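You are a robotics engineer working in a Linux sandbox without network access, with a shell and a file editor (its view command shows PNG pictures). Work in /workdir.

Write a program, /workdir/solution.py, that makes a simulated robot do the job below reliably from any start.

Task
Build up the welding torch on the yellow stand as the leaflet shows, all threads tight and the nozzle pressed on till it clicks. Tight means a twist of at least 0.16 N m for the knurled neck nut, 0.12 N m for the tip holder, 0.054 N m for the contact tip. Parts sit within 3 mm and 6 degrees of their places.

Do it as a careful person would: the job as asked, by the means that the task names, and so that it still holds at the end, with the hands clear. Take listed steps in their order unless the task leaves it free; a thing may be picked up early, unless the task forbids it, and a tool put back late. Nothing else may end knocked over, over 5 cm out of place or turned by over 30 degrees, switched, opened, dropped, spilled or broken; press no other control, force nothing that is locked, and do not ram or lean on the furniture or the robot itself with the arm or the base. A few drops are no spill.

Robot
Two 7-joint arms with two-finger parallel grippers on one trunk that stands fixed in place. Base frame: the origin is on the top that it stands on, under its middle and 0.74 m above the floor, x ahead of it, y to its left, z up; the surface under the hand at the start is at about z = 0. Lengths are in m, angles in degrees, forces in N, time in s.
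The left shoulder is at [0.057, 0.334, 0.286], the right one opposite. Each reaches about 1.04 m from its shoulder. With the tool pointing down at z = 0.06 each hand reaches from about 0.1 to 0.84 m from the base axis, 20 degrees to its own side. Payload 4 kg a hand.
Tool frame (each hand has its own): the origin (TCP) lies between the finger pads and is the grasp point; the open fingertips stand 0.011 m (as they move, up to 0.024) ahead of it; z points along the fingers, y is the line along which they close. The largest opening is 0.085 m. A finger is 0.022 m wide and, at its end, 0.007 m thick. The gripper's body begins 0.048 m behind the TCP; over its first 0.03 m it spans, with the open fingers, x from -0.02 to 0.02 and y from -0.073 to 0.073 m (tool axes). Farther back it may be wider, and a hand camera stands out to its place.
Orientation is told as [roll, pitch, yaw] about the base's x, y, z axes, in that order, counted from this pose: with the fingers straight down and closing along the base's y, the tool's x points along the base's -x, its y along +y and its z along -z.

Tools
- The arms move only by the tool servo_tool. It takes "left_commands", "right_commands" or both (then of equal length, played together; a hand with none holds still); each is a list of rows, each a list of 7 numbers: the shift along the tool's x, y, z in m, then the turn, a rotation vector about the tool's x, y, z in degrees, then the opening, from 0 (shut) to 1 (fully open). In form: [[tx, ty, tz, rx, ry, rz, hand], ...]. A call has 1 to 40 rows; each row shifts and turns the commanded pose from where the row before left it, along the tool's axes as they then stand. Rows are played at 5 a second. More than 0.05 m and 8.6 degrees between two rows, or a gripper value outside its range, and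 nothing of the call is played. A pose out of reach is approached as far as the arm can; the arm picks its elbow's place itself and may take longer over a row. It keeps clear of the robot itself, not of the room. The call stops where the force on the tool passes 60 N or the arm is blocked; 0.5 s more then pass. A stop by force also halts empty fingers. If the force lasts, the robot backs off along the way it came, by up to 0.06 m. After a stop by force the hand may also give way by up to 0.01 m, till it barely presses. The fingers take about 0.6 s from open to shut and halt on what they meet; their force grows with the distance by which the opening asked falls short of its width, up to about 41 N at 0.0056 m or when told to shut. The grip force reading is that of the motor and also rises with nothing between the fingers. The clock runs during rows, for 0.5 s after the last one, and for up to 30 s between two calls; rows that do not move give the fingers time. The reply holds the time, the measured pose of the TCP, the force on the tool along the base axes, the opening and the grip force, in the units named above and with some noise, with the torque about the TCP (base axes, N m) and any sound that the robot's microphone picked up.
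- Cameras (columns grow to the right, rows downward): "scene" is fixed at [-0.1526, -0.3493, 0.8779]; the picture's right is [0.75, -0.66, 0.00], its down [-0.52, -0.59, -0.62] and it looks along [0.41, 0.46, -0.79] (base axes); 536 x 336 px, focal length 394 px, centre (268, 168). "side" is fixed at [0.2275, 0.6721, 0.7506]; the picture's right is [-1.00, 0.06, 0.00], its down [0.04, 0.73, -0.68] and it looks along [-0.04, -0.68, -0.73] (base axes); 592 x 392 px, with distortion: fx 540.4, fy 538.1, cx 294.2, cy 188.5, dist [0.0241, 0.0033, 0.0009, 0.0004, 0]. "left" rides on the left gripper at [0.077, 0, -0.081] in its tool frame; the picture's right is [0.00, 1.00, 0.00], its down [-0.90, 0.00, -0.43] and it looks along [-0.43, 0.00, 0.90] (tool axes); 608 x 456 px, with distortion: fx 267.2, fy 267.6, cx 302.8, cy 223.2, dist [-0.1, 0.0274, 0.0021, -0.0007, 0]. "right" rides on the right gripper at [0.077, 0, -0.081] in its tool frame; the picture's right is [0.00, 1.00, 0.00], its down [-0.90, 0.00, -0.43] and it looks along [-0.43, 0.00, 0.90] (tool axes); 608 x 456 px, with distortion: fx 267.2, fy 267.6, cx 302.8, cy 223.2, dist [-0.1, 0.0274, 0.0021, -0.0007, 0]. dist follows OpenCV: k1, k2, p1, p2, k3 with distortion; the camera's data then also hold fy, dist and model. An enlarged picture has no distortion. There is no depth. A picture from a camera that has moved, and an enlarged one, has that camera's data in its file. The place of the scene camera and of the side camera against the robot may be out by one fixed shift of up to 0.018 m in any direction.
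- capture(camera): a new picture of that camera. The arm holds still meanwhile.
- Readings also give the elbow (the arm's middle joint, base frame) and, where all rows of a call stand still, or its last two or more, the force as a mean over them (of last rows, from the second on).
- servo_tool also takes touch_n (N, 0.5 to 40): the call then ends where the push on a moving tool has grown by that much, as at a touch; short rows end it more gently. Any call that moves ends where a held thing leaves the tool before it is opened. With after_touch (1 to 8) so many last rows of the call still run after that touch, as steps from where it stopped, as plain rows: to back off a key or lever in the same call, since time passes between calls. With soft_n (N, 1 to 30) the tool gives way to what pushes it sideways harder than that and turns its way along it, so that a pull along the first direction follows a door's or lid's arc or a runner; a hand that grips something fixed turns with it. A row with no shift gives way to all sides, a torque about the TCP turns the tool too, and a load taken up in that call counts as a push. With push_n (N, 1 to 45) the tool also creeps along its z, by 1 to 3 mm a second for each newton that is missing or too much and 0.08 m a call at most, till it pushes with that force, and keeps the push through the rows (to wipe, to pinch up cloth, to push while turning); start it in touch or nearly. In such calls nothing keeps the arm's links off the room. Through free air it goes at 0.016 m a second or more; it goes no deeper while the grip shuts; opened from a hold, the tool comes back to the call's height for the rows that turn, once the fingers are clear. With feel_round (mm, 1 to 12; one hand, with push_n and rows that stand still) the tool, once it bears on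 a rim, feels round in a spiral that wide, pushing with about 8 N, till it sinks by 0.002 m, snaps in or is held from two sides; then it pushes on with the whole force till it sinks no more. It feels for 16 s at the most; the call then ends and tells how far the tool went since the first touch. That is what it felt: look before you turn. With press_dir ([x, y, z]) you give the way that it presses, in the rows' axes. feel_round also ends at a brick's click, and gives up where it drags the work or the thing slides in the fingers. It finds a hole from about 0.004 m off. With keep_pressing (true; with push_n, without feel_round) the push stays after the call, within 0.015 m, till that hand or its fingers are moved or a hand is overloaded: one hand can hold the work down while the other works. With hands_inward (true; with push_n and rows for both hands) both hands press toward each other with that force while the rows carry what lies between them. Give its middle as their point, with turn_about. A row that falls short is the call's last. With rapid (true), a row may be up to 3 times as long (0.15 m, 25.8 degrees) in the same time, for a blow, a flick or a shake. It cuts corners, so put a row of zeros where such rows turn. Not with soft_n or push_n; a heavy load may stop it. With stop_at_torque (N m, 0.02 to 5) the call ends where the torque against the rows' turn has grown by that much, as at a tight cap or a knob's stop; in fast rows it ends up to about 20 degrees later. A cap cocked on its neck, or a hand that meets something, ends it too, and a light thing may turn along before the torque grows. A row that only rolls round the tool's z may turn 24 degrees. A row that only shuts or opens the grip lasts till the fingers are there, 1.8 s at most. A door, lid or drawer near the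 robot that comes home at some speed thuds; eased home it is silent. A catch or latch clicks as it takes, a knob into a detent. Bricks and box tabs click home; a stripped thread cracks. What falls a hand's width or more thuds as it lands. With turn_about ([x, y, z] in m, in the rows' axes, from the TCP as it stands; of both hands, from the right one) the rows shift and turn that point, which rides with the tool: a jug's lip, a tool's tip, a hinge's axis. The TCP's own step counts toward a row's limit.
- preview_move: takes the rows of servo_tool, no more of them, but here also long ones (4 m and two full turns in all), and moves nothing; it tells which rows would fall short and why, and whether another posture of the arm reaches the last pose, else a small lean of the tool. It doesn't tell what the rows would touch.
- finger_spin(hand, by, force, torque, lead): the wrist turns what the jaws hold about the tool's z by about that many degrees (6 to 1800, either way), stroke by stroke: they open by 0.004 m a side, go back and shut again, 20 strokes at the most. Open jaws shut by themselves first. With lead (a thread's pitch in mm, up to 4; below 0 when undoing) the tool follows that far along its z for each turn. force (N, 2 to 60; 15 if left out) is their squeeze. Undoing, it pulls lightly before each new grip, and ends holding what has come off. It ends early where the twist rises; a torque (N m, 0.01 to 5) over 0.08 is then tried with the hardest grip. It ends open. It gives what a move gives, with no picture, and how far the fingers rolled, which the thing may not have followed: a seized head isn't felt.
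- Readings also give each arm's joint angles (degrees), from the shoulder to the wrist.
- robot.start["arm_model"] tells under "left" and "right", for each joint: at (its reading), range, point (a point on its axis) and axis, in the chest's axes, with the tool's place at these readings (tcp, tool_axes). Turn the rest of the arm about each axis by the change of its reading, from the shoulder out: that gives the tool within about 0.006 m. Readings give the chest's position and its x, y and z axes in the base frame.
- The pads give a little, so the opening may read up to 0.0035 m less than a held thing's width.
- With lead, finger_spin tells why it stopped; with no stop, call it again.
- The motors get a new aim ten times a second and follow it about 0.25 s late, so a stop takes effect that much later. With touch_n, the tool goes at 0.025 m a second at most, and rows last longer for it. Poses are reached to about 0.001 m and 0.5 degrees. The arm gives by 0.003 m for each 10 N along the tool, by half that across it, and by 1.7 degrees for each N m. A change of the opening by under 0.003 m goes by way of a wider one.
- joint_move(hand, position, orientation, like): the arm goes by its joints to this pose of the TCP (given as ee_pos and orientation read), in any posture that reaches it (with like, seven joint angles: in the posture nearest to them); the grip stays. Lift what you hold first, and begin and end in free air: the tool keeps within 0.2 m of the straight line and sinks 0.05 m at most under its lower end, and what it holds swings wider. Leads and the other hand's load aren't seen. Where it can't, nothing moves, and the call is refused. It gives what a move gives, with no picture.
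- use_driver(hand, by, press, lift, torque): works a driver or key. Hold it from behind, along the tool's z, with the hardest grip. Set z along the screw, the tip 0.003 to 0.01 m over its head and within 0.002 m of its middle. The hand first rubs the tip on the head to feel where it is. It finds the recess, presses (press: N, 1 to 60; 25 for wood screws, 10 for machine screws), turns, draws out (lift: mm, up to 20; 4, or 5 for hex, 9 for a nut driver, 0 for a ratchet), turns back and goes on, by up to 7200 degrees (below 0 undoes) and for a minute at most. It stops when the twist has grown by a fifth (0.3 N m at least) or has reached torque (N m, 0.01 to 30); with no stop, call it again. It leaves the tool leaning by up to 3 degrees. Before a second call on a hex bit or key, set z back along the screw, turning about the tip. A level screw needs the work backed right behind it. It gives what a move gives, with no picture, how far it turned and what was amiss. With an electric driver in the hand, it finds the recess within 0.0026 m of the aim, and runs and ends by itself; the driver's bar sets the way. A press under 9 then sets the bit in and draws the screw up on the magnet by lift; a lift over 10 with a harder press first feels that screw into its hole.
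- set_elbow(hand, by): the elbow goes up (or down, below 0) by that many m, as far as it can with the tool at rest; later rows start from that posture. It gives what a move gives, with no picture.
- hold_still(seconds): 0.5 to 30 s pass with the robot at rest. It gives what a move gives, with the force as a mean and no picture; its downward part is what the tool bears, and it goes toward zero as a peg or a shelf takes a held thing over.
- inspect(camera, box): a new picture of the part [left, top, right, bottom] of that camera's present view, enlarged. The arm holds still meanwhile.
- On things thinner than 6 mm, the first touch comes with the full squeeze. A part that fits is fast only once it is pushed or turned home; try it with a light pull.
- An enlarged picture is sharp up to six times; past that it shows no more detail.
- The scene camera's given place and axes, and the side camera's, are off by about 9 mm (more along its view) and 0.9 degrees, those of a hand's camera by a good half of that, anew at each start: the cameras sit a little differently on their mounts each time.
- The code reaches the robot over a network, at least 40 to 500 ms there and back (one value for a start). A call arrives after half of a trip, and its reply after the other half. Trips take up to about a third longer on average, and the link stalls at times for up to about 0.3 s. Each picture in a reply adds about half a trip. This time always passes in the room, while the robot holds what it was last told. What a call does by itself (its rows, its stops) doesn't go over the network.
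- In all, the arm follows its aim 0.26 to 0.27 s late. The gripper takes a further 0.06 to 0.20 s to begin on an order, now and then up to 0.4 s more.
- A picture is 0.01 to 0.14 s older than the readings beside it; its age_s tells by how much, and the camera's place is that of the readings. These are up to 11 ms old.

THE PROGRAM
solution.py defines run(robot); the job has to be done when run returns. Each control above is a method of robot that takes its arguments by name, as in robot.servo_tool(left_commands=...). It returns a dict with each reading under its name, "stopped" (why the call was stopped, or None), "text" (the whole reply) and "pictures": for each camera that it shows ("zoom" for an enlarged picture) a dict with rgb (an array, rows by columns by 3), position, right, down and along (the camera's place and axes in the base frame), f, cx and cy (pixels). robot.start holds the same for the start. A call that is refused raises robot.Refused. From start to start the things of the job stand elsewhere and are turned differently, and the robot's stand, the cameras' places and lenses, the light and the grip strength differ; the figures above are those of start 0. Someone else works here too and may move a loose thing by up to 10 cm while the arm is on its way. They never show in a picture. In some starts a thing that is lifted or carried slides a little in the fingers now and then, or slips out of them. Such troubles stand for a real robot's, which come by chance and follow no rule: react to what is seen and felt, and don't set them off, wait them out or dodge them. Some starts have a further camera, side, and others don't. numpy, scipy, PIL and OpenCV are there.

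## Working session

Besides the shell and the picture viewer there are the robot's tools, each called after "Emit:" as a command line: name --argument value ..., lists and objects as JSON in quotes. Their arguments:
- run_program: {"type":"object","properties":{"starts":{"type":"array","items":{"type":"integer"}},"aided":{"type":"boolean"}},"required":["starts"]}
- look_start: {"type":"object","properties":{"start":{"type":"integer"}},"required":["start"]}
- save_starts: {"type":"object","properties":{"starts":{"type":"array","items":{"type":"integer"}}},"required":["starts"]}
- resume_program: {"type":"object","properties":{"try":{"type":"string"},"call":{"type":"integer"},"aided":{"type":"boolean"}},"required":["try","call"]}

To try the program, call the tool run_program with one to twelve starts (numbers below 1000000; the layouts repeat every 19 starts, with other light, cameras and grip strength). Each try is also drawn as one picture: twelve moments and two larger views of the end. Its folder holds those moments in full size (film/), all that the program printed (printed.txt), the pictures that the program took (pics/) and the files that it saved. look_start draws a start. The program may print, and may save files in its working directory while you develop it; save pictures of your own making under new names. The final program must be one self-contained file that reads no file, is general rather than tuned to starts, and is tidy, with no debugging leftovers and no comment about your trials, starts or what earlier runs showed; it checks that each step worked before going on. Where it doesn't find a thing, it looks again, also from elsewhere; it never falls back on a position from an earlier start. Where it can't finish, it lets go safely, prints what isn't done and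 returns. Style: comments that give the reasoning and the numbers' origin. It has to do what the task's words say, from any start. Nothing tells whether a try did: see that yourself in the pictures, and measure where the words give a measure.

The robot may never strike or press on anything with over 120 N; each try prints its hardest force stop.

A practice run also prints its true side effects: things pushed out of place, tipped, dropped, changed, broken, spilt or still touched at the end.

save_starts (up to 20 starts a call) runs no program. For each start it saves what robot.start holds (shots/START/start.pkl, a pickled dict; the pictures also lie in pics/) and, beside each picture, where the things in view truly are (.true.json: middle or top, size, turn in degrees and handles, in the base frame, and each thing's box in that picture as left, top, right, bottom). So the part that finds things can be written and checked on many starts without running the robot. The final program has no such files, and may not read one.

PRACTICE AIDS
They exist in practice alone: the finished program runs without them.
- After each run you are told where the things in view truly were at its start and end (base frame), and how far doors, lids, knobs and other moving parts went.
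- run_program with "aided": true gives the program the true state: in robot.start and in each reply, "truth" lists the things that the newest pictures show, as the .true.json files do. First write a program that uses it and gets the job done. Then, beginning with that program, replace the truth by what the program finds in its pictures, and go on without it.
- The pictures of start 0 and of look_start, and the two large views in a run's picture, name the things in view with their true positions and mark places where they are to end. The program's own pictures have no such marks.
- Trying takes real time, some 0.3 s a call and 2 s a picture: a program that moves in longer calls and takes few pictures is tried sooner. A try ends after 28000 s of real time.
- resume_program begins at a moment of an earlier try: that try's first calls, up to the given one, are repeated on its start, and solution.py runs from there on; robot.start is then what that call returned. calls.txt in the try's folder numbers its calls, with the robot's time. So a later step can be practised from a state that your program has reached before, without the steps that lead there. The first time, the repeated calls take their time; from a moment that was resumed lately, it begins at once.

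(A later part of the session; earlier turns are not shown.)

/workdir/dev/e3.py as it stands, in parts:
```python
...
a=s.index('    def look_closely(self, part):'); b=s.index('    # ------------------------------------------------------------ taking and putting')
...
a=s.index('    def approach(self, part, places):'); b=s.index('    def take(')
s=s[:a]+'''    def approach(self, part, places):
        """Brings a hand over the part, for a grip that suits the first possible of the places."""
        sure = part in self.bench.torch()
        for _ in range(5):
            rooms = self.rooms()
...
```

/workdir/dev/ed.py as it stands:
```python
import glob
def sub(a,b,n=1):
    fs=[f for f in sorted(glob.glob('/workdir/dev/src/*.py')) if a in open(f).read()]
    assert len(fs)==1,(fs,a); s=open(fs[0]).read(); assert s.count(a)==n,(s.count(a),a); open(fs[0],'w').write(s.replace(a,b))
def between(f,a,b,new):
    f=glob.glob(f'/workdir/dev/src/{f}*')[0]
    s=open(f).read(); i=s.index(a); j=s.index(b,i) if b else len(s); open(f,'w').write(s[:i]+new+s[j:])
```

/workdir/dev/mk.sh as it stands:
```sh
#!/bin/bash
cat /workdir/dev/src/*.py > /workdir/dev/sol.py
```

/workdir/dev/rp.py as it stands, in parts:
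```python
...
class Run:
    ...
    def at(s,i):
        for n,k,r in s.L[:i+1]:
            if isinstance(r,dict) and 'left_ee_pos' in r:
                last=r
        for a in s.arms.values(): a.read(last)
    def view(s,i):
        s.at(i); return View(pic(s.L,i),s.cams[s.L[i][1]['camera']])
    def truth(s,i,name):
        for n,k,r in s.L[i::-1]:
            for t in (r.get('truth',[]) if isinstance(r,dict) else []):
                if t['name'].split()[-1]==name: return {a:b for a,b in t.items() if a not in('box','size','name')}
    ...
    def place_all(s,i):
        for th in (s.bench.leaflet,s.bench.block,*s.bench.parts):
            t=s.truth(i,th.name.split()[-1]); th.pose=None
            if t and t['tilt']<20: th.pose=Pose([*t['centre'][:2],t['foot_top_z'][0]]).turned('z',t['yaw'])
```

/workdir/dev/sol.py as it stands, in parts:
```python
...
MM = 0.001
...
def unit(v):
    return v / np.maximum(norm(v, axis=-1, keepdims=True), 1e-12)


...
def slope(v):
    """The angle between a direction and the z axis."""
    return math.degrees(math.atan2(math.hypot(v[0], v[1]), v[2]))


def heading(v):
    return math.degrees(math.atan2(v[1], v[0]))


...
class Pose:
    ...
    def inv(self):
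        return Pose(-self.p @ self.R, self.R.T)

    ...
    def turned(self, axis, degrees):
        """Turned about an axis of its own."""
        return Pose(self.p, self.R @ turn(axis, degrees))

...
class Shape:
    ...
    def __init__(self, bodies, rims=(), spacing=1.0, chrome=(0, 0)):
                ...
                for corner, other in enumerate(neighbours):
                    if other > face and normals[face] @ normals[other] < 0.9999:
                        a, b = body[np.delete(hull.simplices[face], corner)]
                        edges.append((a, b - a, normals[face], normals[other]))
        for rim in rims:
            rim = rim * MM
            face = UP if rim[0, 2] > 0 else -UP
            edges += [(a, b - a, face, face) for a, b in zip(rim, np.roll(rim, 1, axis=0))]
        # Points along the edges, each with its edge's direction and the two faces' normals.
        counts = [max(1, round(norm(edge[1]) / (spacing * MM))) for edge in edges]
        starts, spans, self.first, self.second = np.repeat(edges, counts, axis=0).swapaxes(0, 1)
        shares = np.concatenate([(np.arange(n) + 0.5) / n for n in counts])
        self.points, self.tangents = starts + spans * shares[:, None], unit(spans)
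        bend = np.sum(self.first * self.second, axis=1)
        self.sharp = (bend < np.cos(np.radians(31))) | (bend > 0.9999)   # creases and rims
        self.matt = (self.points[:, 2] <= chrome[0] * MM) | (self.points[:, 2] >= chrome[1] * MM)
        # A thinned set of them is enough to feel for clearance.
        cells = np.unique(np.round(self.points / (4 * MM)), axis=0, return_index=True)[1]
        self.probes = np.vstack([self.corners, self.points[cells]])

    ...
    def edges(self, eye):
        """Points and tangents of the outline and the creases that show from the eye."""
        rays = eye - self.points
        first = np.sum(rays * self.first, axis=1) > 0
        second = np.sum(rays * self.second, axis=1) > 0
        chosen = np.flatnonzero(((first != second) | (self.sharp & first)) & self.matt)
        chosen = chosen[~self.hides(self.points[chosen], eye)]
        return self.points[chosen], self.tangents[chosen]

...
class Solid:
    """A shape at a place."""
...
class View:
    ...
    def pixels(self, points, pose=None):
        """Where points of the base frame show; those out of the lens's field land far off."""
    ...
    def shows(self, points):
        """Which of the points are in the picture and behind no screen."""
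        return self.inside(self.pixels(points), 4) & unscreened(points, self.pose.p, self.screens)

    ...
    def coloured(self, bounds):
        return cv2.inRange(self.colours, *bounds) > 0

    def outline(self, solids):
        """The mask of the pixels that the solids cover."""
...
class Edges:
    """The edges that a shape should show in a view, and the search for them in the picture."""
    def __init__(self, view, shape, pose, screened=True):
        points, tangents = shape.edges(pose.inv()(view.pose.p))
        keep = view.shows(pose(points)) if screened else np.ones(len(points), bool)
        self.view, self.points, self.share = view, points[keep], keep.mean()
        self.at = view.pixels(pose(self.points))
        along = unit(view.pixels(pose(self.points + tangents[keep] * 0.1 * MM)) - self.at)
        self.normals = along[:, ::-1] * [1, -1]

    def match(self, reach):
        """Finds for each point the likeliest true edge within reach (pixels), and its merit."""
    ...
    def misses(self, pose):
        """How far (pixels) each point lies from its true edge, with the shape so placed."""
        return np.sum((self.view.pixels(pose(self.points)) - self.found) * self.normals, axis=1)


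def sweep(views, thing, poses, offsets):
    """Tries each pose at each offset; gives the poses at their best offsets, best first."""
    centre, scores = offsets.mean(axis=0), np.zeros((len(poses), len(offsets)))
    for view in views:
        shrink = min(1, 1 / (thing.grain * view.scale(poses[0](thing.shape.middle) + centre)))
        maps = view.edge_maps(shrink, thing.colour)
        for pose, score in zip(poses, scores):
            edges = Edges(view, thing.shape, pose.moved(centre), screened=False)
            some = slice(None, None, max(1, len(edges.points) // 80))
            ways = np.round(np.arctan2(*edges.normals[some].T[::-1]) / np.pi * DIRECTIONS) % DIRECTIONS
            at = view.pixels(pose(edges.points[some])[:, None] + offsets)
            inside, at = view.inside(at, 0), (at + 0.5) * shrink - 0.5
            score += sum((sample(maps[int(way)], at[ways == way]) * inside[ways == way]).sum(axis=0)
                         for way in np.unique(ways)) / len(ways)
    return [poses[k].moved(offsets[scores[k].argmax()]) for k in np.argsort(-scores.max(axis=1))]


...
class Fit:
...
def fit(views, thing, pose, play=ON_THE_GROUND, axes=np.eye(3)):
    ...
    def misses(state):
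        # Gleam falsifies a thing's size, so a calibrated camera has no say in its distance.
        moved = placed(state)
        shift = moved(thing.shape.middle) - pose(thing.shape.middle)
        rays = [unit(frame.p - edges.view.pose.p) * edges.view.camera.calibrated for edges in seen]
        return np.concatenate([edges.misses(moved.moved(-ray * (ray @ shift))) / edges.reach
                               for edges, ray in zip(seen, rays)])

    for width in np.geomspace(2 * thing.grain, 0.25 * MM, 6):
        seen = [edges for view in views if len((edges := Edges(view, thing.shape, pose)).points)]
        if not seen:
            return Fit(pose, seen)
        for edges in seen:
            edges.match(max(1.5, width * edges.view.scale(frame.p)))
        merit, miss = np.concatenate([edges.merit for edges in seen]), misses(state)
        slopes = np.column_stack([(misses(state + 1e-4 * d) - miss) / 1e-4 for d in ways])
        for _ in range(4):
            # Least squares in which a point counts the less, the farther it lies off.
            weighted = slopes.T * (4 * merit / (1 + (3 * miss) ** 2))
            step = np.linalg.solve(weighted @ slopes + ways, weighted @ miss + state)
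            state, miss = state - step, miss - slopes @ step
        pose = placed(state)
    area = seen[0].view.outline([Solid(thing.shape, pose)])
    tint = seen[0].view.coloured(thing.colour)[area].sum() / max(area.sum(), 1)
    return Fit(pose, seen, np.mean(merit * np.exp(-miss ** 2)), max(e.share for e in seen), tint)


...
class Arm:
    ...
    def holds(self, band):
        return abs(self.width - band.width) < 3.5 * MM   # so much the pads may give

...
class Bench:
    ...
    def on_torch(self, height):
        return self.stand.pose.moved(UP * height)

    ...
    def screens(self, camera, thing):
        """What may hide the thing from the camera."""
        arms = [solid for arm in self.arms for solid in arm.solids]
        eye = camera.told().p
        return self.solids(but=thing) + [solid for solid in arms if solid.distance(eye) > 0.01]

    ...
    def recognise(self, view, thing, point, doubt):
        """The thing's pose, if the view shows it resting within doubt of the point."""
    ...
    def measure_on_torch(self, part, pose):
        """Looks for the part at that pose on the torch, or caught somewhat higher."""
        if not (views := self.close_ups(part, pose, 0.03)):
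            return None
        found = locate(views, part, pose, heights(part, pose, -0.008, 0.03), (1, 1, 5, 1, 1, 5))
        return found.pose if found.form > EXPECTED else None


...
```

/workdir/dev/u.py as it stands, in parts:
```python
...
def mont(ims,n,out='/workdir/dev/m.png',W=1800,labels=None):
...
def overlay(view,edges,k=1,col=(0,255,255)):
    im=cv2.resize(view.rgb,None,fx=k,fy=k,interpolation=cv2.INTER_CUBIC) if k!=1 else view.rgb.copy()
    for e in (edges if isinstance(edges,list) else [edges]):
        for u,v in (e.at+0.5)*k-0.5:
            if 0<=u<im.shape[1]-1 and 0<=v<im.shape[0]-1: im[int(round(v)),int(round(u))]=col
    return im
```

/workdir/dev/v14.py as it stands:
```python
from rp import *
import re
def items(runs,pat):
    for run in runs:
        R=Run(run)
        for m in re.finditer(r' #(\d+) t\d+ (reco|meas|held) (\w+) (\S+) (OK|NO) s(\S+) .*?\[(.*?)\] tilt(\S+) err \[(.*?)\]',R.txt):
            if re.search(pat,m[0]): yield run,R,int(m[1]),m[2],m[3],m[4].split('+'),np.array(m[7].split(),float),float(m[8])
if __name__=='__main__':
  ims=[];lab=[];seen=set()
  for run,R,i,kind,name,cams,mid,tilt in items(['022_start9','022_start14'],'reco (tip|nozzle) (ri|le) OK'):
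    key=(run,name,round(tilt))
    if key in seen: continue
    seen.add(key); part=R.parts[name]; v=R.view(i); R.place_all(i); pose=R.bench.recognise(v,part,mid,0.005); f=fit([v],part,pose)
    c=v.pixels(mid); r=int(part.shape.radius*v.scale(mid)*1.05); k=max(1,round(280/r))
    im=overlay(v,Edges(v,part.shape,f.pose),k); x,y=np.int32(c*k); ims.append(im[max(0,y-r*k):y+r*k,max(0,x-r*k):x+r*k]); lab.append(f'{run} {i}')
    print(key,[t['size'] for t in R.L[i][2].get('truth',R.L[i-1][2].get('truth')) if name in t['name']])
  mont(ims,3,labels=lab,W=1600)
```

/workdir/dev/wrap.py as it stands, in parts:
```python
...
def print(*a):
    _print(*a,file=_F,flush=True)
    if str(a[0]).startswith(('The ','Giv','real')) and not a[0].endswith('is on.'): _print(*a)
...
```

```bash
cd /workdir/dev; export OMP_NUM_THREADS=1 OPENBLAS_NUM_THREADS=1; ./mk.sh; grep "reco tip" ../runs/024_start0/log.txt | head -12 | cut -c1-150; cat > v19.py <<'E'
from v14 import *
import os,sys
ims=[];lab=[]
runs=sorted(os.path.basename(os.path.dirname(p)) for p in glob.glob('/workdir/runs/%s*/rec.pkl'%sys.argv[1]))
for run,R,i,kind,name,cams,mid,tilt in items(runs,'reco \w+ \w+ OK'):
    if name not in R.parts: continue
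    t=R.truth(i,name)
    if norm(mid-t['centre'])<0.003 and abs(tilt-t['tilt'])<20: continue
    print(run,i,name,cams,mid,tilt,t['centre'],t['tilt'])
    part=R.parts[name]; v=R.view(i); R.place_all(i); B=R.bench; v.screens=[s for s in B.screens(v.camera,part) if v.outline([s]).any()]
    pose=B.recognise(v,part,mid,0.005)
    ims.append(overlay(v,Edges(v,part.shape,pose)) if pose else v.rgb); lab.append(f'{run} {i}')
mont(ims,3,labels=lab)
E
python v19.py '02[24]'
```

```text
 #52 t116 reco tip ri NO s0.21 sh0.41 c0.00 alt0.00 [-0.1119 -0.6599  0.016 ] tilt0.0 err [-302.9 -583.9  -10. ] T0 0.4s
 #53 t116 reco tip le NO s0.44 sh0.57 c0.97 alt0.23 [0.1853 0.2834 0.016 ] tilt0.0 err [ -5.7 359.4 -10. ] T0 0.4s
 #58 t116 reco tip ri NO s0.20 sh0.42 c0.00 alt0.00 [-0.1119 -0.6601  0.016 ] tilt0.0 err [-302.9 -584.1  -10. ] T0 0.4s
 #59 t116 reco tip le OK s0.53 sh0.37 c1.00 alt0.26 [0.1862 0.2917 0.016 ] tilt0.0 err [ -4.8 367.7 -10. ] T0 0.4s
 #271 t748 reco tip ri NO s0.35 sh0.47 c0.32 alt0.25 [0.2011 0.2949 0.016 ] tilt0.0 err [ 10.1 370.9 -10. ] T0 0.3s
 #279 t759 reco tip ri NO s0.47 sh0.25 c0.88 alt0.00 [0.1906 0.2769 0.005 ] tilt90.0 err [ -0.4 352.9 -21. ] T0 0.2s
 #301 t834 reco tip ri NO s0.67 sh0.17 c0.91 alt0.00 [0.1917 0.3087 0.005 ] tilt90.0 err [  0.7 384.7 -21. ] T0 0.2s
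 #307 t869 reco tip ri NO s0.97 sh0.14 c0.51 alt0.33 [0.1984 0.2933 0.016 ] tilt0.0 err [  7.4 369.3 -10. ] T0 0.2s
 #314 t890 reco tip le OK s0.81 sh0.41 c0.91 alt0.13 [0.18   0.2956 0.005 ] tilt90.0 err [-11.  371.6 -21. ] T0 0.2s
 #319 t941 reco tip ri NO s0.46 sh0.25 c0.91 alt0.00 [0.1785 0.2898 0.005 ] tilt90.0 err [-12.5 365.8 -21. ] T0 0.2s
 #334 t980 reco tip ri NO s0.03 sh1.00 c0.00 alt0.00 [0.1794 0.3053 0.016 ] tilt0.0 err [-11.6 381.3 -10. ] T0 0.3s
 #341 t1006 reco tip le NO s0.02 sh1.00 c0.00 alt0.00 [0.1763 0.3019 0.016 ] tilt0.0 err [-14.7 377.9 -10. ] T0 0.2s
022_start3 52 tip ['si'] [ 0.2549 -0.5454  0.016 ] 0.0 [0.255, -0.542, 0.016] 0
022_start3 649 tip ['le'] [ 0.2142 -0.0986  0.0146] 90.0 [0.121, -0.423, -0.735] 90
022_start3 679 tip ['le'] [ 0.2194 -0.1264  0.0146] 90.0 [0.121, -0.423, -0.735] 90
022_start3 706 tip ['le'] [ 0.2246 -0.1875  0.0256] 0.0 [0.121, -0.423, -0.735] 90
022_start3 734 tip ['le'] [ 0.2253 -0.1908  0.0256] 0.0 [0.121, -0.423, -0.735] 90
022_start3 770 tip ['le'] [ 0.2199 -0.1212  0.0146] 90.0 [0.121, -0.423, -0.735] 90
022_start5 50 tip ['sc'] [ 0.7412 -0.1931  0.016 ] 0.0 [0.736, -0.191, 0.016] 0
022_start9 44 neck ['sc'] [ 0.841  -0.1169  0.065 ] 0.0 [0.835, -0.113, 0.065] 0
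024_start0 46 nozzle ['ri'] [0.2111 0.2872 0.0335] 0.0 [0.206, 0.286, 0.034] 0
024_start0 59 tip ['le'] [0.1862 0.2917 0.016 ] 0.0 [0.191, -0.076, 0.026] 0
024_start0 314 tip ['le'] [0.18   0.2956 0.005 ] 90.0 [0.191, -0.076, 0.026] 0
024_start10 45 nut ['le'] [ 0.1517 -0.2154  0.0095] 0.0 [0.154, -0.213, 0.01] 0
024_start10 46 insulator ['ri'] [ 0.0485 -0.0914  0.007 ] 0.0 [0.052, -0.091, 0.007] 0
024_start3 50 diffuser ['ri'] [0.0531 0.1807 0.007 ] 0.0 [0.049, 0.178, 0.007] 0
024_start3 51 tip ['si'] [ 0.2552 -0.5453  0.016 ] 0.0 [0.255, -0.542, 0.016] 0
024_start5 50 tip ['sc'] [ 0.7403 -0.1935  0.016 ] 0.0 [0.736, -0.191, 0.016] 0/workdir/dev/v19.py:5: SyntaxWarning: invalid escape sequence '\w'
  for run,R,i,kind,name,cams,mid,tilt in items(runs,'reco \w+ \w+ OK'):
```

View /workdir/dev/m.png

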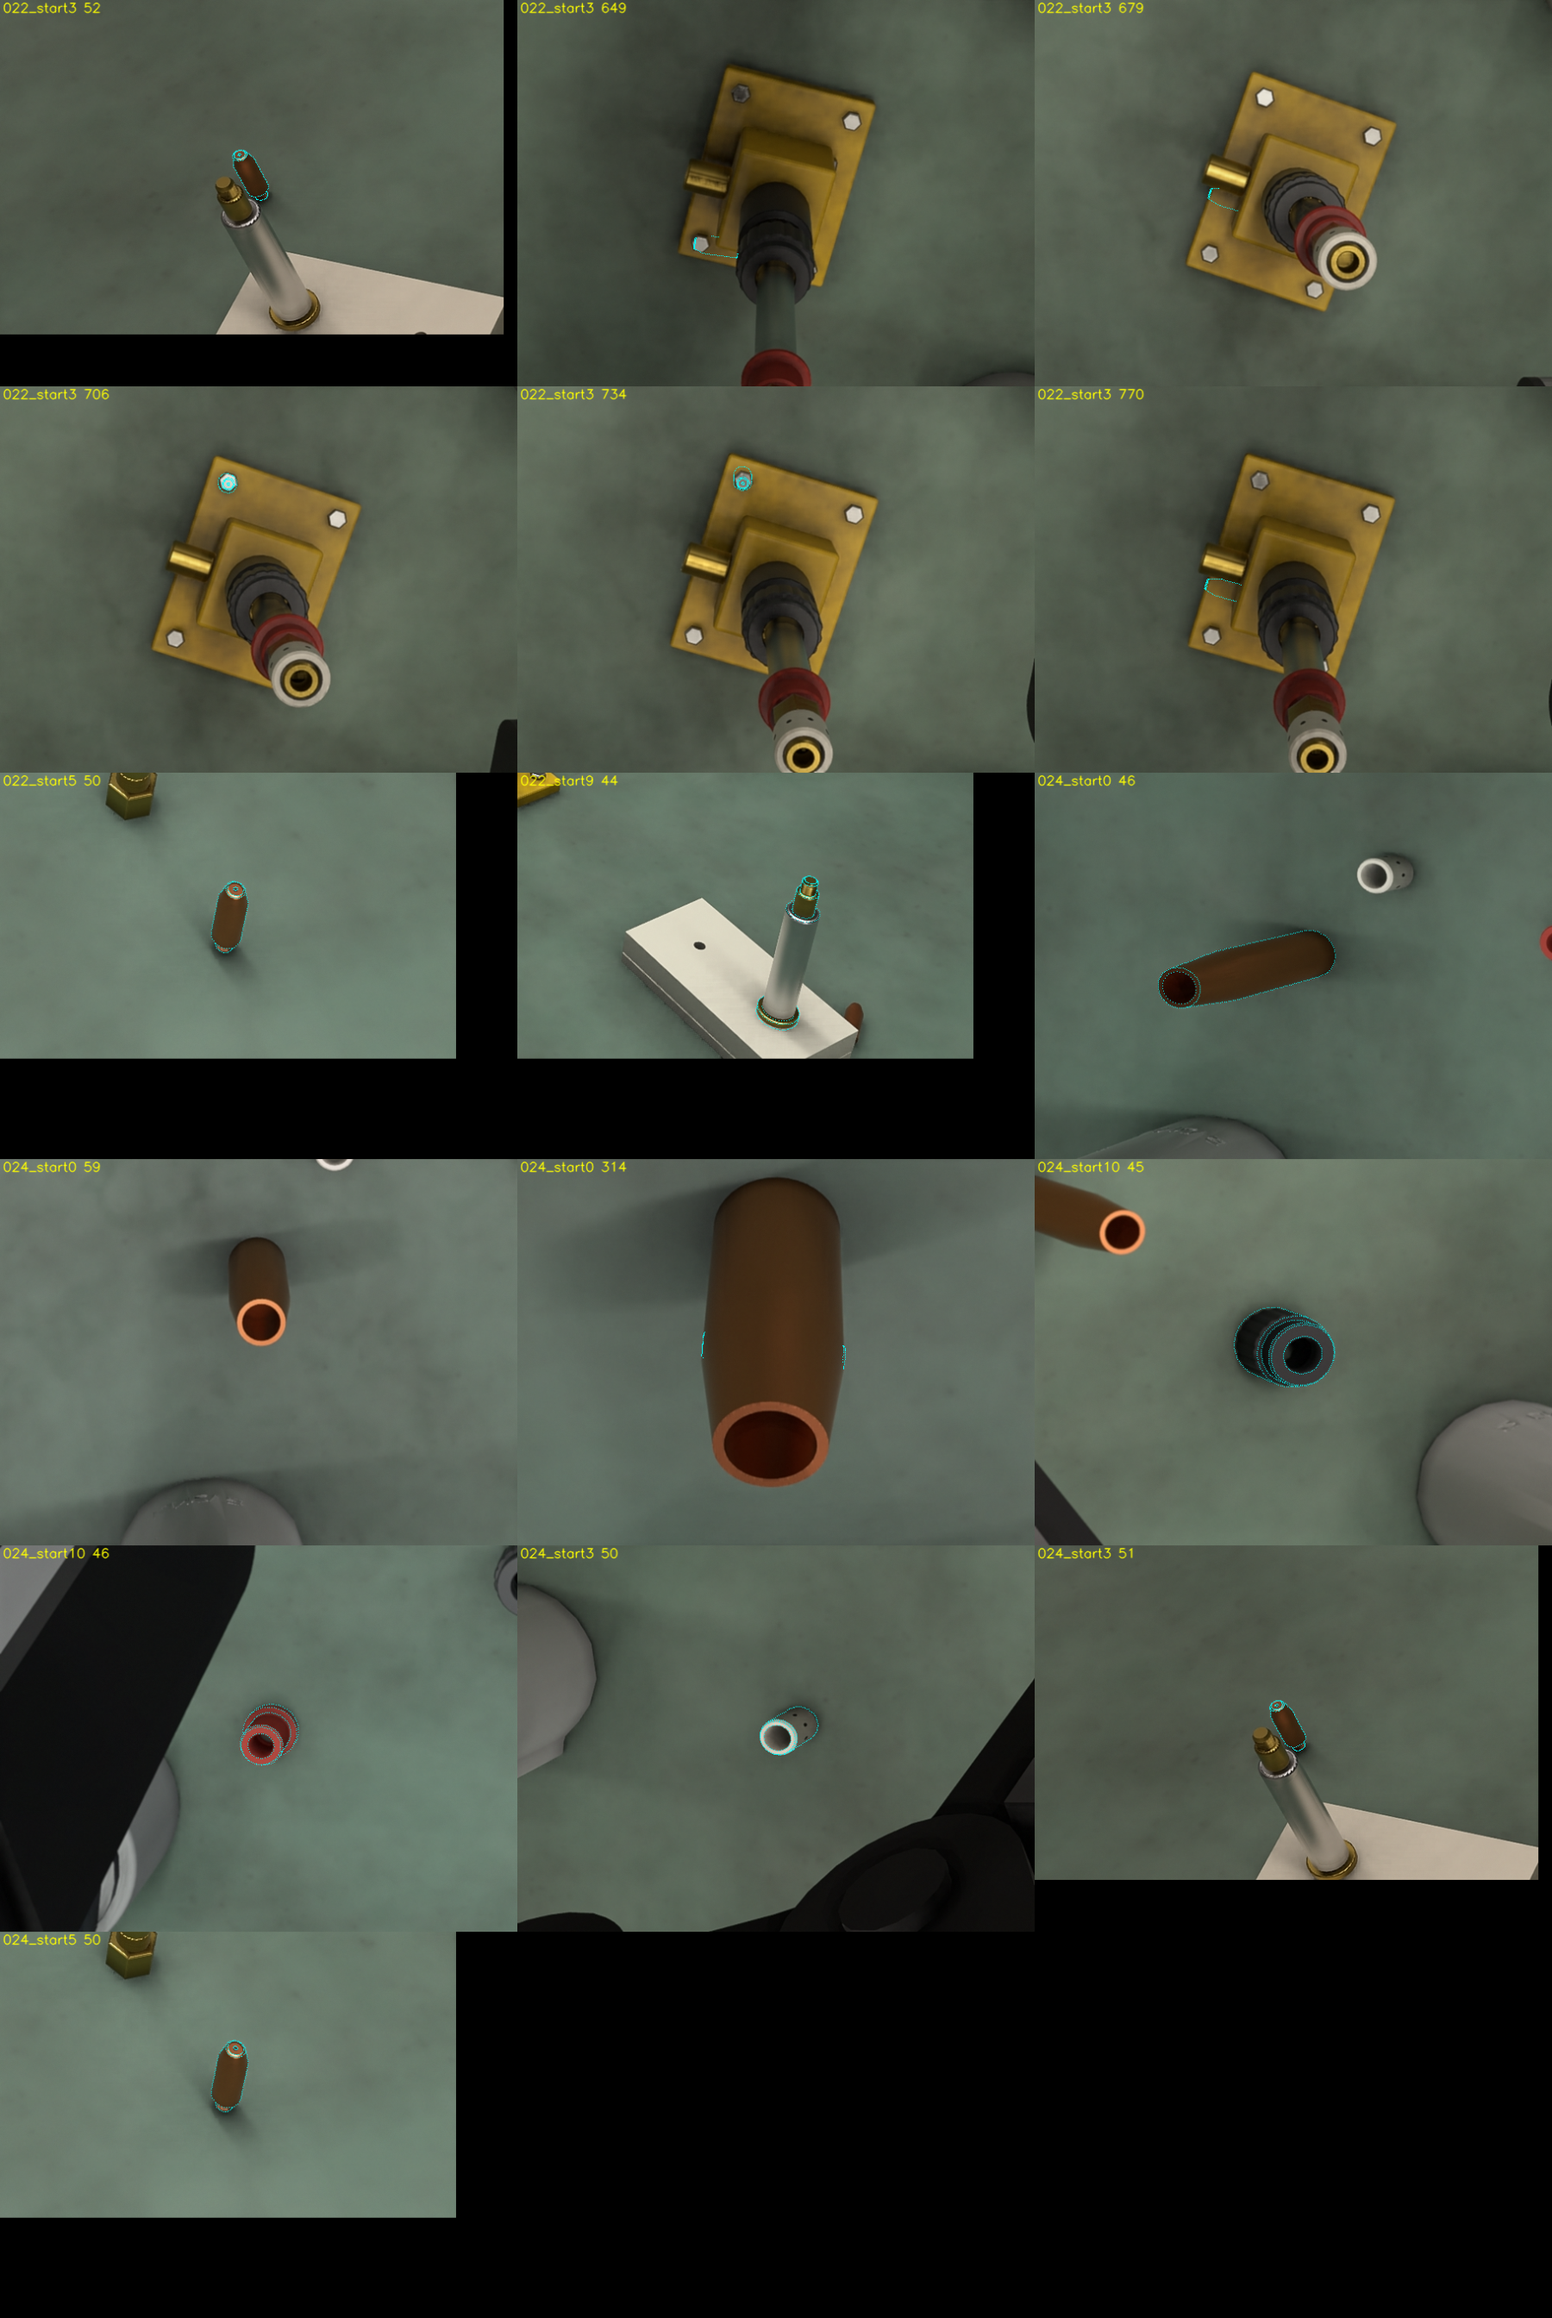

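```bash
cd /workdir/dev; export OMP_NUM_THREADS=1 OPENBLAS_NUM_THREADS=1; cat > v20.py <<'E'
"""regression of recognise / measure_on_torch on recorded pictures: python v20.py PREFIX [kind]"""
from v14 import *
import os,sys,collections
runs=sorted(os.path.basename(os.path.dirname(p)) for p in glob.glob('/workdir/runs/%s*/rec.pkl'%sys.argv[1]))
F=[]; _f=sol.fit
def fit(v,th,*a,**k):
    f=_f(v,th,*a,**k)
    if th.name!='plug': F.append(f)
    return f
sol.fit=fit
POS=collections.defaultdict(list); NEG=collections.defaultdict(list); ERR=collections.defaultdict(list)
for run,R,i,kind,name,cams,mid,tilt in items(runs,sys.argv[2] if len(sys.argv)>2 else 'reco|meas'):
    if name not in R.parts: continue
    t=R.truth(i,name); part=R.parts[name]; R.at(i); R.place_all(i); B=R.bench; part.pose=None
    views=[R.view(j) for j in range(i-len(cams)+1,i+1)]
    for v in views: v.screens=[s for s in B.screens(v.camera,part) if v.outline([s]).any()]
    del F[:]; tag=f'{run[1:3]}/{run[9:]}#{i}'
    if kind=='reco':
        there=norm(mid-t['centre'])<0.02; pose=B.recognise(views[0],part,mid,0.015); m=max(f.merit for f in F)
    else:
        if any(a.holds(part.band) and norm(a.tool.p-t['centre'])<0.05 for a in R.arms.values()) or norm((mid-B.stand.pose.p)[:2])>0.02: continue
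        there=norm((B.stand.pose.p-t['centre'])[:2])<0.01; B.close_ups=lambda *a:views
        pose=B.measure_on_torch(part,B.on_torch(t['foot_top_z'][0]+0.001 if there else part.rest).turned('z',(t['yaw']-heading(B.stand.pose.R[:,0]))*there)); m=max(f.form for f in F)
    (POS if there else NEG)[kind,name].append((round(m,2),tag))
    if there and pose:
        e=(pose(part.shape.middle)-t['centre'])*1e3; ERR[kind,name].append(e)
        if abs(slope(pose.axis)-t['tilt'])>20: print('WRONG TILT',tag,name,slope(pose.axis),t['tilt'])
f=lambda L:' '.join(f'{m}@{t}' for m,t in L)
for k in sorted(POS):
    e=np.array(ERR[k]); print(*k,len(POS[k]),'med',np.median([m for m,t in POS[k]]).round(2),'low',f(sorted(POS[k])[:3]),'| neg',len(NEG[k]),f(sorted(NEG[k])[-2:]),'| err',np.median(abs(e),0).round(1),'z',e[:,2].min().round(1),e[:,2].max().round(1))
E
python v20.py '02[24]' > o1.txt 2>&1 &
cat > p1.py <<'E'
from ed import *
sub('''        self.points, self.tangents = starts + spans * shares[:, None], unit(spans)
''','''        self.points = starts + spans * shares[:, None]
        self.stretches = spans / np.repeat(counts, counts)[:, None]
''')
sub("each with its edge's direction and the two faces' normals","each with its stretch of edge and the two faces' normals")
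sub('''"""Points and tangents of the outline''','''"""Points and stretches of the outline''')
sub("self.tangents[chosen]","self.stretches[chosen]")
sub('''        points, tangents = shape.edges(pose.inv()(view.pose.p))
        keep = view.shows(pose(points)) if screened else np.ones(len(points), bool)
        self.view, self.points, self.share = view, points[keep], keep.mean()
        self.at = view.pixels(pose(self.points))
        along = unit(view.pixels(pose(self.points + tangents[keep] * 0.1 * MM)) - self.at)
        self.normals = along[:, ::-1] * [1, -1]
''','''        points, stretches = shape.edges(pose.inv()(view.pose.p))
        keep = view.shows(pose(points)) if screened else np.ones(len(points), bool)
        # A point counts by the length of its stretch as the camera sees it.
        lengths = norm(np.cross(stretches, unit(pose.inv()(view.pose.p) - points)), axis=1)
        self.weights, self.share = lengths[keep] / lengths.mean(), lengths[keep].sum() / lengths.sum()
        self.view, self.points, self.at = view, points[keep], view.pixels(pose(points[keep]))
        along = unit(view.pixels(pose(self.points + stretches[keep] / 10)) - self.at)
        self.normals = along[:, ::-1] * [1, -1]
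''')
sub('''            some = slice(None, None, max(1, len(edges.points) // 80))
''','''            some = np.searchsorted(edges.weights.cumsum(), np.arange(0.5, 80) / 80 * len(edges.weights))
''')
sub('''        merit, miss = np.concatenate([edges.merit for edges in seen]), misses(state)
''','''        merit, miss = np.concatenate([edges.merit * edges.weights for edges in seen]), misses(state)
''')
sub('''    area = seen[0].view.outline([Solid(thing.shape, pose)])
    tint = seen[0].view.coloured(thing.colour)[area].sum() / max(area.sum(), 1)
    return Fit(pose, seen, np.mean(merit * np.exp(-miss ** 2)), max(e.share for e in seen), tint)
''','''    support = merit @ np.exp(-miss ** 2) / sum(edges.weights.sum() for edges in seen)
    area = seen[0].view.outline([Solid(thing.shape, pose)])
    tint = seen[0].view.coloured(thing.colour)[area].sum() / max(area.sum(), 1)
    return Fit(pose, seen, support, max(edges.share for edges in seen), tint)
''')
E
sleep 5; python p1.py; ./mk.sh; python v20.py '02[24]' > o2.txt 2>&1; wait; cat o1.txt; echo; cat o2.txt
```

```text
meas diffuser 18 med 0.73 low 0.53@22/9#283 0.53@24/10#363 0.63@24/10#385 | neg 0  | err [0.2 0.5 0.5] z -0.6 3.4
meas holder 24 med 0.74 low 0.6@22/14#233 0.64@24/8#291 0.66@24/8#245 | neg 3 0.19@22/9#195 0.21@22/9#197 | err [0.2 0.2 0.4] z -0.9 1.4
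meas insulator 12 med 0.64 low 0.56@22/2#280 0.59@24/3#189 0.6@22/14#202 | neg 0  | err [0.3 0.3 0.2] z -0.4 1.0
meas neck 12 med 0.76 low 0.74@24/8#132 0.75@22/0#82 0.75@22/9#88 | neg 0  | err [0.3 0.3 0.5] z -1.3 2.3
meas nozzle 13 med 0.89 low 0.49@24/12#372 0.82@24/0#449 0.83@24/12#379 | neg 14 0.18@24/3#403 0.18@24/3#404 | err [0.7 0.5 0.9] z -1.1 2.8
meas nut 28 med 0.62 low 0.48@22/9#114 0.49@24/5#140 0.54@24/10#189 | neg 0  | err [0.3 0.3 0.7] z -1.6 1.3
meas tip 20 med 0.77 low 0.5@24/5#314 0.57@24/10#457 0.63@22/14#395 | neg 18 0.24@24/3#314 0.24@24/3#318 | err [0.4 0.2 0.7] z -1.3 2.7
reco diffuser 32 med 0.74 low 0.0@22/0#232 0.03@22/0#226 0.2@24/0#274 | neg 3 0.0@22/5#228 0.0@22/5#230 | err [0.5 0.4 0. ] z 0.0 0.0
reco holder 34 med 0.77 low 0.65@22/14#215 0.7@22/2#282 0.7@24/10#52 | neg 5 0.0@24/5#204 0.07@22/14#213 | err [0.4 0.4 0. ] z -0.4 0.0
reco insulator 27 med 0.75 low 0.68@22/9#161 0.69@24/8#206 0.7@24/10#46 | neg 2 0.0@22/3#421 0.0@22/3#423 | err [0.4 0.4 0. ] z 0.0 0.0
reco neck 27 med 0.73 low 0.64@24/10#53 0.67@22/14#44 0.69@22/0#63 | neg 0  | err [0.6 0.3 0. ] z 0.0 0.0
reco nozzle 63 med 0.85 low 0.65@22/2#184 0.7@22/0#225 0.7@22/0#231 | neg 0  | err [0.4 0.5 0.5] z -0.7 -0.5
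reco nut 24 med 0.76 low 0.71@24/10#45 0.71@24/12#71 0.71@24/8#47 | neg 6 0.26@22/0#48 0.26@22/9#46 | err [0.4 0.5 0.5] z -0.5 -0.5
reco tip 61 med 0.79 low 0.54@22/0#85 0.58@24/10#387 0.68@22/9#286 | neg 118 0.76@22/3#770 0.79@22/3#679 | err [0.3 0.4 0. ] z -0.4 0.0

WRONG TILT 22/14#68 tip 90.0 0
meas diffuser 18 med 0.74 low 0.53@24/10#363 0.59@22/9#283 0.65@24/10#385 | neg 0  | err [0.2 0.5 0.6] z -0.7 3.3
meas holder 24 med 0.74 low 0.58@22/14#233 0.63@24/8#291 0.66@22/2#347 | neg 3 0.2@22/9#195 0.22@22/9#197 | err [0.2 0.2 0.2] z -0.8 1.2
meas insulator 12 med 0.64 low 0.56@22/2#280 0.58@22/14#202 0.59@24/3#189 | neg 0  | err [0.3 0.3 0.3] z -0.3 1.4
meas neck 12 med 0.76 low 0.74@22/0#82 0.74@24/10#164 0.74@24/8#132 | neg 0  | err [0.3 0.3 0.9] z -1.3 2.8
meas nozzle 13 med 0.89 low 0.4@24/12#372 0.72@24/0#442 0.82@24/12#379 | neg 14 0.22@24/3#403 0.22@24/3#404 | err [0.6 0.4 1. ] z -1.1 3.0
meas nut 28 med 0.62 low 0.48@22/9#114 0.49@24/5#140 0.53@24/10#189 | neg 0  | err [0.3 0.2 0.7] z -1.6 1.3
meas tip 20 med 0.77 low 0.53@24/5#314 0.59@24/10#457 0.64@24/8#407 | neg 18 0.24@24/3#314 0.25@24/3#318 | err [0.5 0.2 0.6] z -1.5 2.8
reco diffuser 32 med 0.76 low 0.0@22/0#232 0.03@22/0#226 0.2@24/0#274 | neg 3 0.0@22/5#228 0.0@22/5#230 | err [0.5 0.4 0. ] z 0.0 0.0
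reco holder 34 med 0.77 low 0.64@22/14#215 0.67@24/5#205 0.69@24/10#52 | neg 5 0.0@24/5#204 0.06@22/14#213 | err [0.4 0.4 0. ] z -0.4 0.0
reco insulator 27 med 0.75 low 0.67@22/9#161 0.67@24/8#206 0.69@22/3#428 | neg 2 0.0@22/3#421 0.0@22/3#423 | err [0.4 0.4 0. ] z 0.0 0.0
reco neck 27 med 0.74 low 0.66@24/10#53 0.68@22/9#44 0.68@24/10#43 | neg 0  | err [0.7 0.3 0. ] z 0.0 0.0
reco nozzle 63 med 0.83 low 0.62@24/0#273 0.63@22/0#225 0.65@22/0#231 | neg 0  | err [0.4 0.5 0.5] z -0.7 -0.5
reco nut 24 med 0.74 low 0.69@24/8#47 0.71@22/3#356 0.71@22/5#88 | neg 6 0.26@24/0#47 0.3@22/9#46 | err [0.4 0.5 0.5] z -0.5 -0.5
reco tip 61 med 0.8 low 0.66@24/10#387 0.72@22/0#170 0.72@22/5#165 | neg 118 0.52@22/3#734 0.72@22/3#770 | err [0.3 0.5 0. ] z -11.0 0.0
```

```bash
cd /workdir/dev; export OMP_NUM_THREADS=1 OPENBLAS_NUM_THREADS=1; cat > v21.py <<'E'
"""python v21.py 22/14#68:tip ... : pictures with the true pose overlaid"""
from rp import *
import sys
ims=[];lab=[]
for a in sys.argv[1:]:
    b,s,i,name=re.match(r'(\d+)/(\d+)#(\d+):(\w+)',a).groups(); i=int(i); R=Run(f'0{b}_start{s}'); v=R.view(i); t=R.truth(i,name); part=R.parts[name]; im=v.rgb
    if t:
        R.place_all(i); v.screens=[s for s in R.bench.screens(v.camera,part) if v.outline([s]).any()]
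        if part.pose: e=Edges(v,part.shape,part.pose); im=overlay(v,e); print(a,round(e.share,2),t)
    ims.append(im); lab.append(a)
mont(ims,3,labels=lab,W=1500)
E
python v21.py 22/14#68:tip 22/0#232:diffuser 24/0#274:diffuser 24/12#371:nozzle 24/12#372:nozzle 24/8#318:tip; grep -A12 "^PLAN gas diffuser" ../runs/024_start0/log.txt | cut -c1-150 | head -16
```

```text
22/14#68:tip 0.73 {'centre': [0.864, -0.201, 0.016], 'yaw': 38.0, 'tilt': 0, 'foot_top_z': [0.0, 0.032]}
22/0#232:diffuser 1.0 {'centre': [0.259, 0.243, 0.007], 'yaw': 4.0, 'tilt': 0, 'foot_top_z': [0.0, 0.014]}
24/0#274:diffuser 1.0 {'centre': [0.259, 0.243, 0.007], 'yaw': 4.0, 'tilt': 0, 'foot_top_z': [0.0, 0.014]}
24/12#371:nozzle 0.96 {'centre': [0.237, -0.14, 0.219], 'yaw': 125.0, 'tilt': 6, 'foot_top_z': [0.184, 0.254]}
24/12#372:nozzle 1.0 {'centre': [0.237, -0.14, 0.219], 'yaw': 125.0, 'tilt': 6, 'foot_top_z': [0.184, 0.254]}
24/8#318:tip 0.56 {'centre': [0.541, -0.11, 0.259], 'yaw': -88.0, 'tilt': 0, 'foot_top_z': [0.243, 0.275]}
PLAN gas diffuser right lean 0 [0.2596 0.2442 0.0284] q [ 71.  56.  69.   0.  55. -76.]
 #271 t748 reco tip ri NO s0.35 sh0.47 c0.32 alt0.25 [0.2011 0.2949 0.016 ] tilt0.0 err [ 10.1 370.9 -10. ] T0 0.3s
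 #273 t748 reco nozzle ri OK s0.66 sh1.00 c0.51 alt0.26 [0.2049 0.2867 0.0335] tilt0.0 err [-1.1  0.7 -0.5] T0 0.3s
 #274 t748 reco diffuser ri NO s0.71 sh1.00 c0.03 alt0.08 [0.2592 0.2424 0.007 ] tilt0.0 err [ 0.2 -0.6  0. ] T0 0.3s
 #276 t754 reco nozzle ri OK s0.74 sh1.00 c0.58 alt0.38 [0.2058 0.2867 0.0335] tilt0.0 err [-0.2  0.7 -0.5] T0 0.3s
 #277 t754 reco diffuser ri OK s0.73 sh1.00 c0.39 alt0.34 [0.2593 0.2425 0.007 ] tilt0.0 err [ 0.3 -0.5  0. ] T0 0.2s
PLAN gas diffuser right lean 0 [0.2593 0.2425 0.0264] q [ 71.  56.  69.   0.  54. -27.]
 #279 t759 reco tip ri NO s0.47 sh0.25 c0.88 alt0.00 [0.1906 0.2769 0.005 ] tilt90.0 err [ -0.4 352.9 -21. ] T0 0.2s
 #281 t759 reco nozzle ri OK s0.76 sh1.00 c0.76 alt0.39 [0.2049 0.2869 0.0335] tilt0.0 err [-1.1  0.9 -0.5] T0 0.3s
 #282 t759 reco diffuser ri OK s0.76 sh1.00 c0.12 alt0.33 [0.2587 0.2426 0.007 ] tilt0.0 err [-0.3 -0.4  0. ] T0 0.3s
 #289 t775 held diffuser ri+sc OK s0.73 sh0.94 c0.02 alt0.00 [ 0.1922 -0.0401  0.2495] tilt0.2 err [-0.8 -0.1  0.5] T0 1.0s
   #293 t786 servo r [0.1899, -0.0397, 0.2243] F [-0.7, 0.8, 0.4] T [0.0, -0.03, 0.01] w 0.019 row 17: TOUCH
 #297 t790 meas diffuser ri+sc OK s0.74 sh1.00 c0.30 alt0.00 [ 0.1898 -0.0397  0.2044] tilt0.2 err [-0.2  0.3 -0.6] T0 1.0s
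The gas diffuser is on.
PLAN contact tip right lean 10 [0.1737 0.2839 0.0372] q [ 85.  48.  96. -40.  16. 130.]
 #300 t834 reco nozzle ri OK s0.70 sh1.00 c0.66 alt0.41 [0.2063 0.286  0.0335] tilt0.0 err [ 0.3  0.  -0.5] T0 0.2s
```

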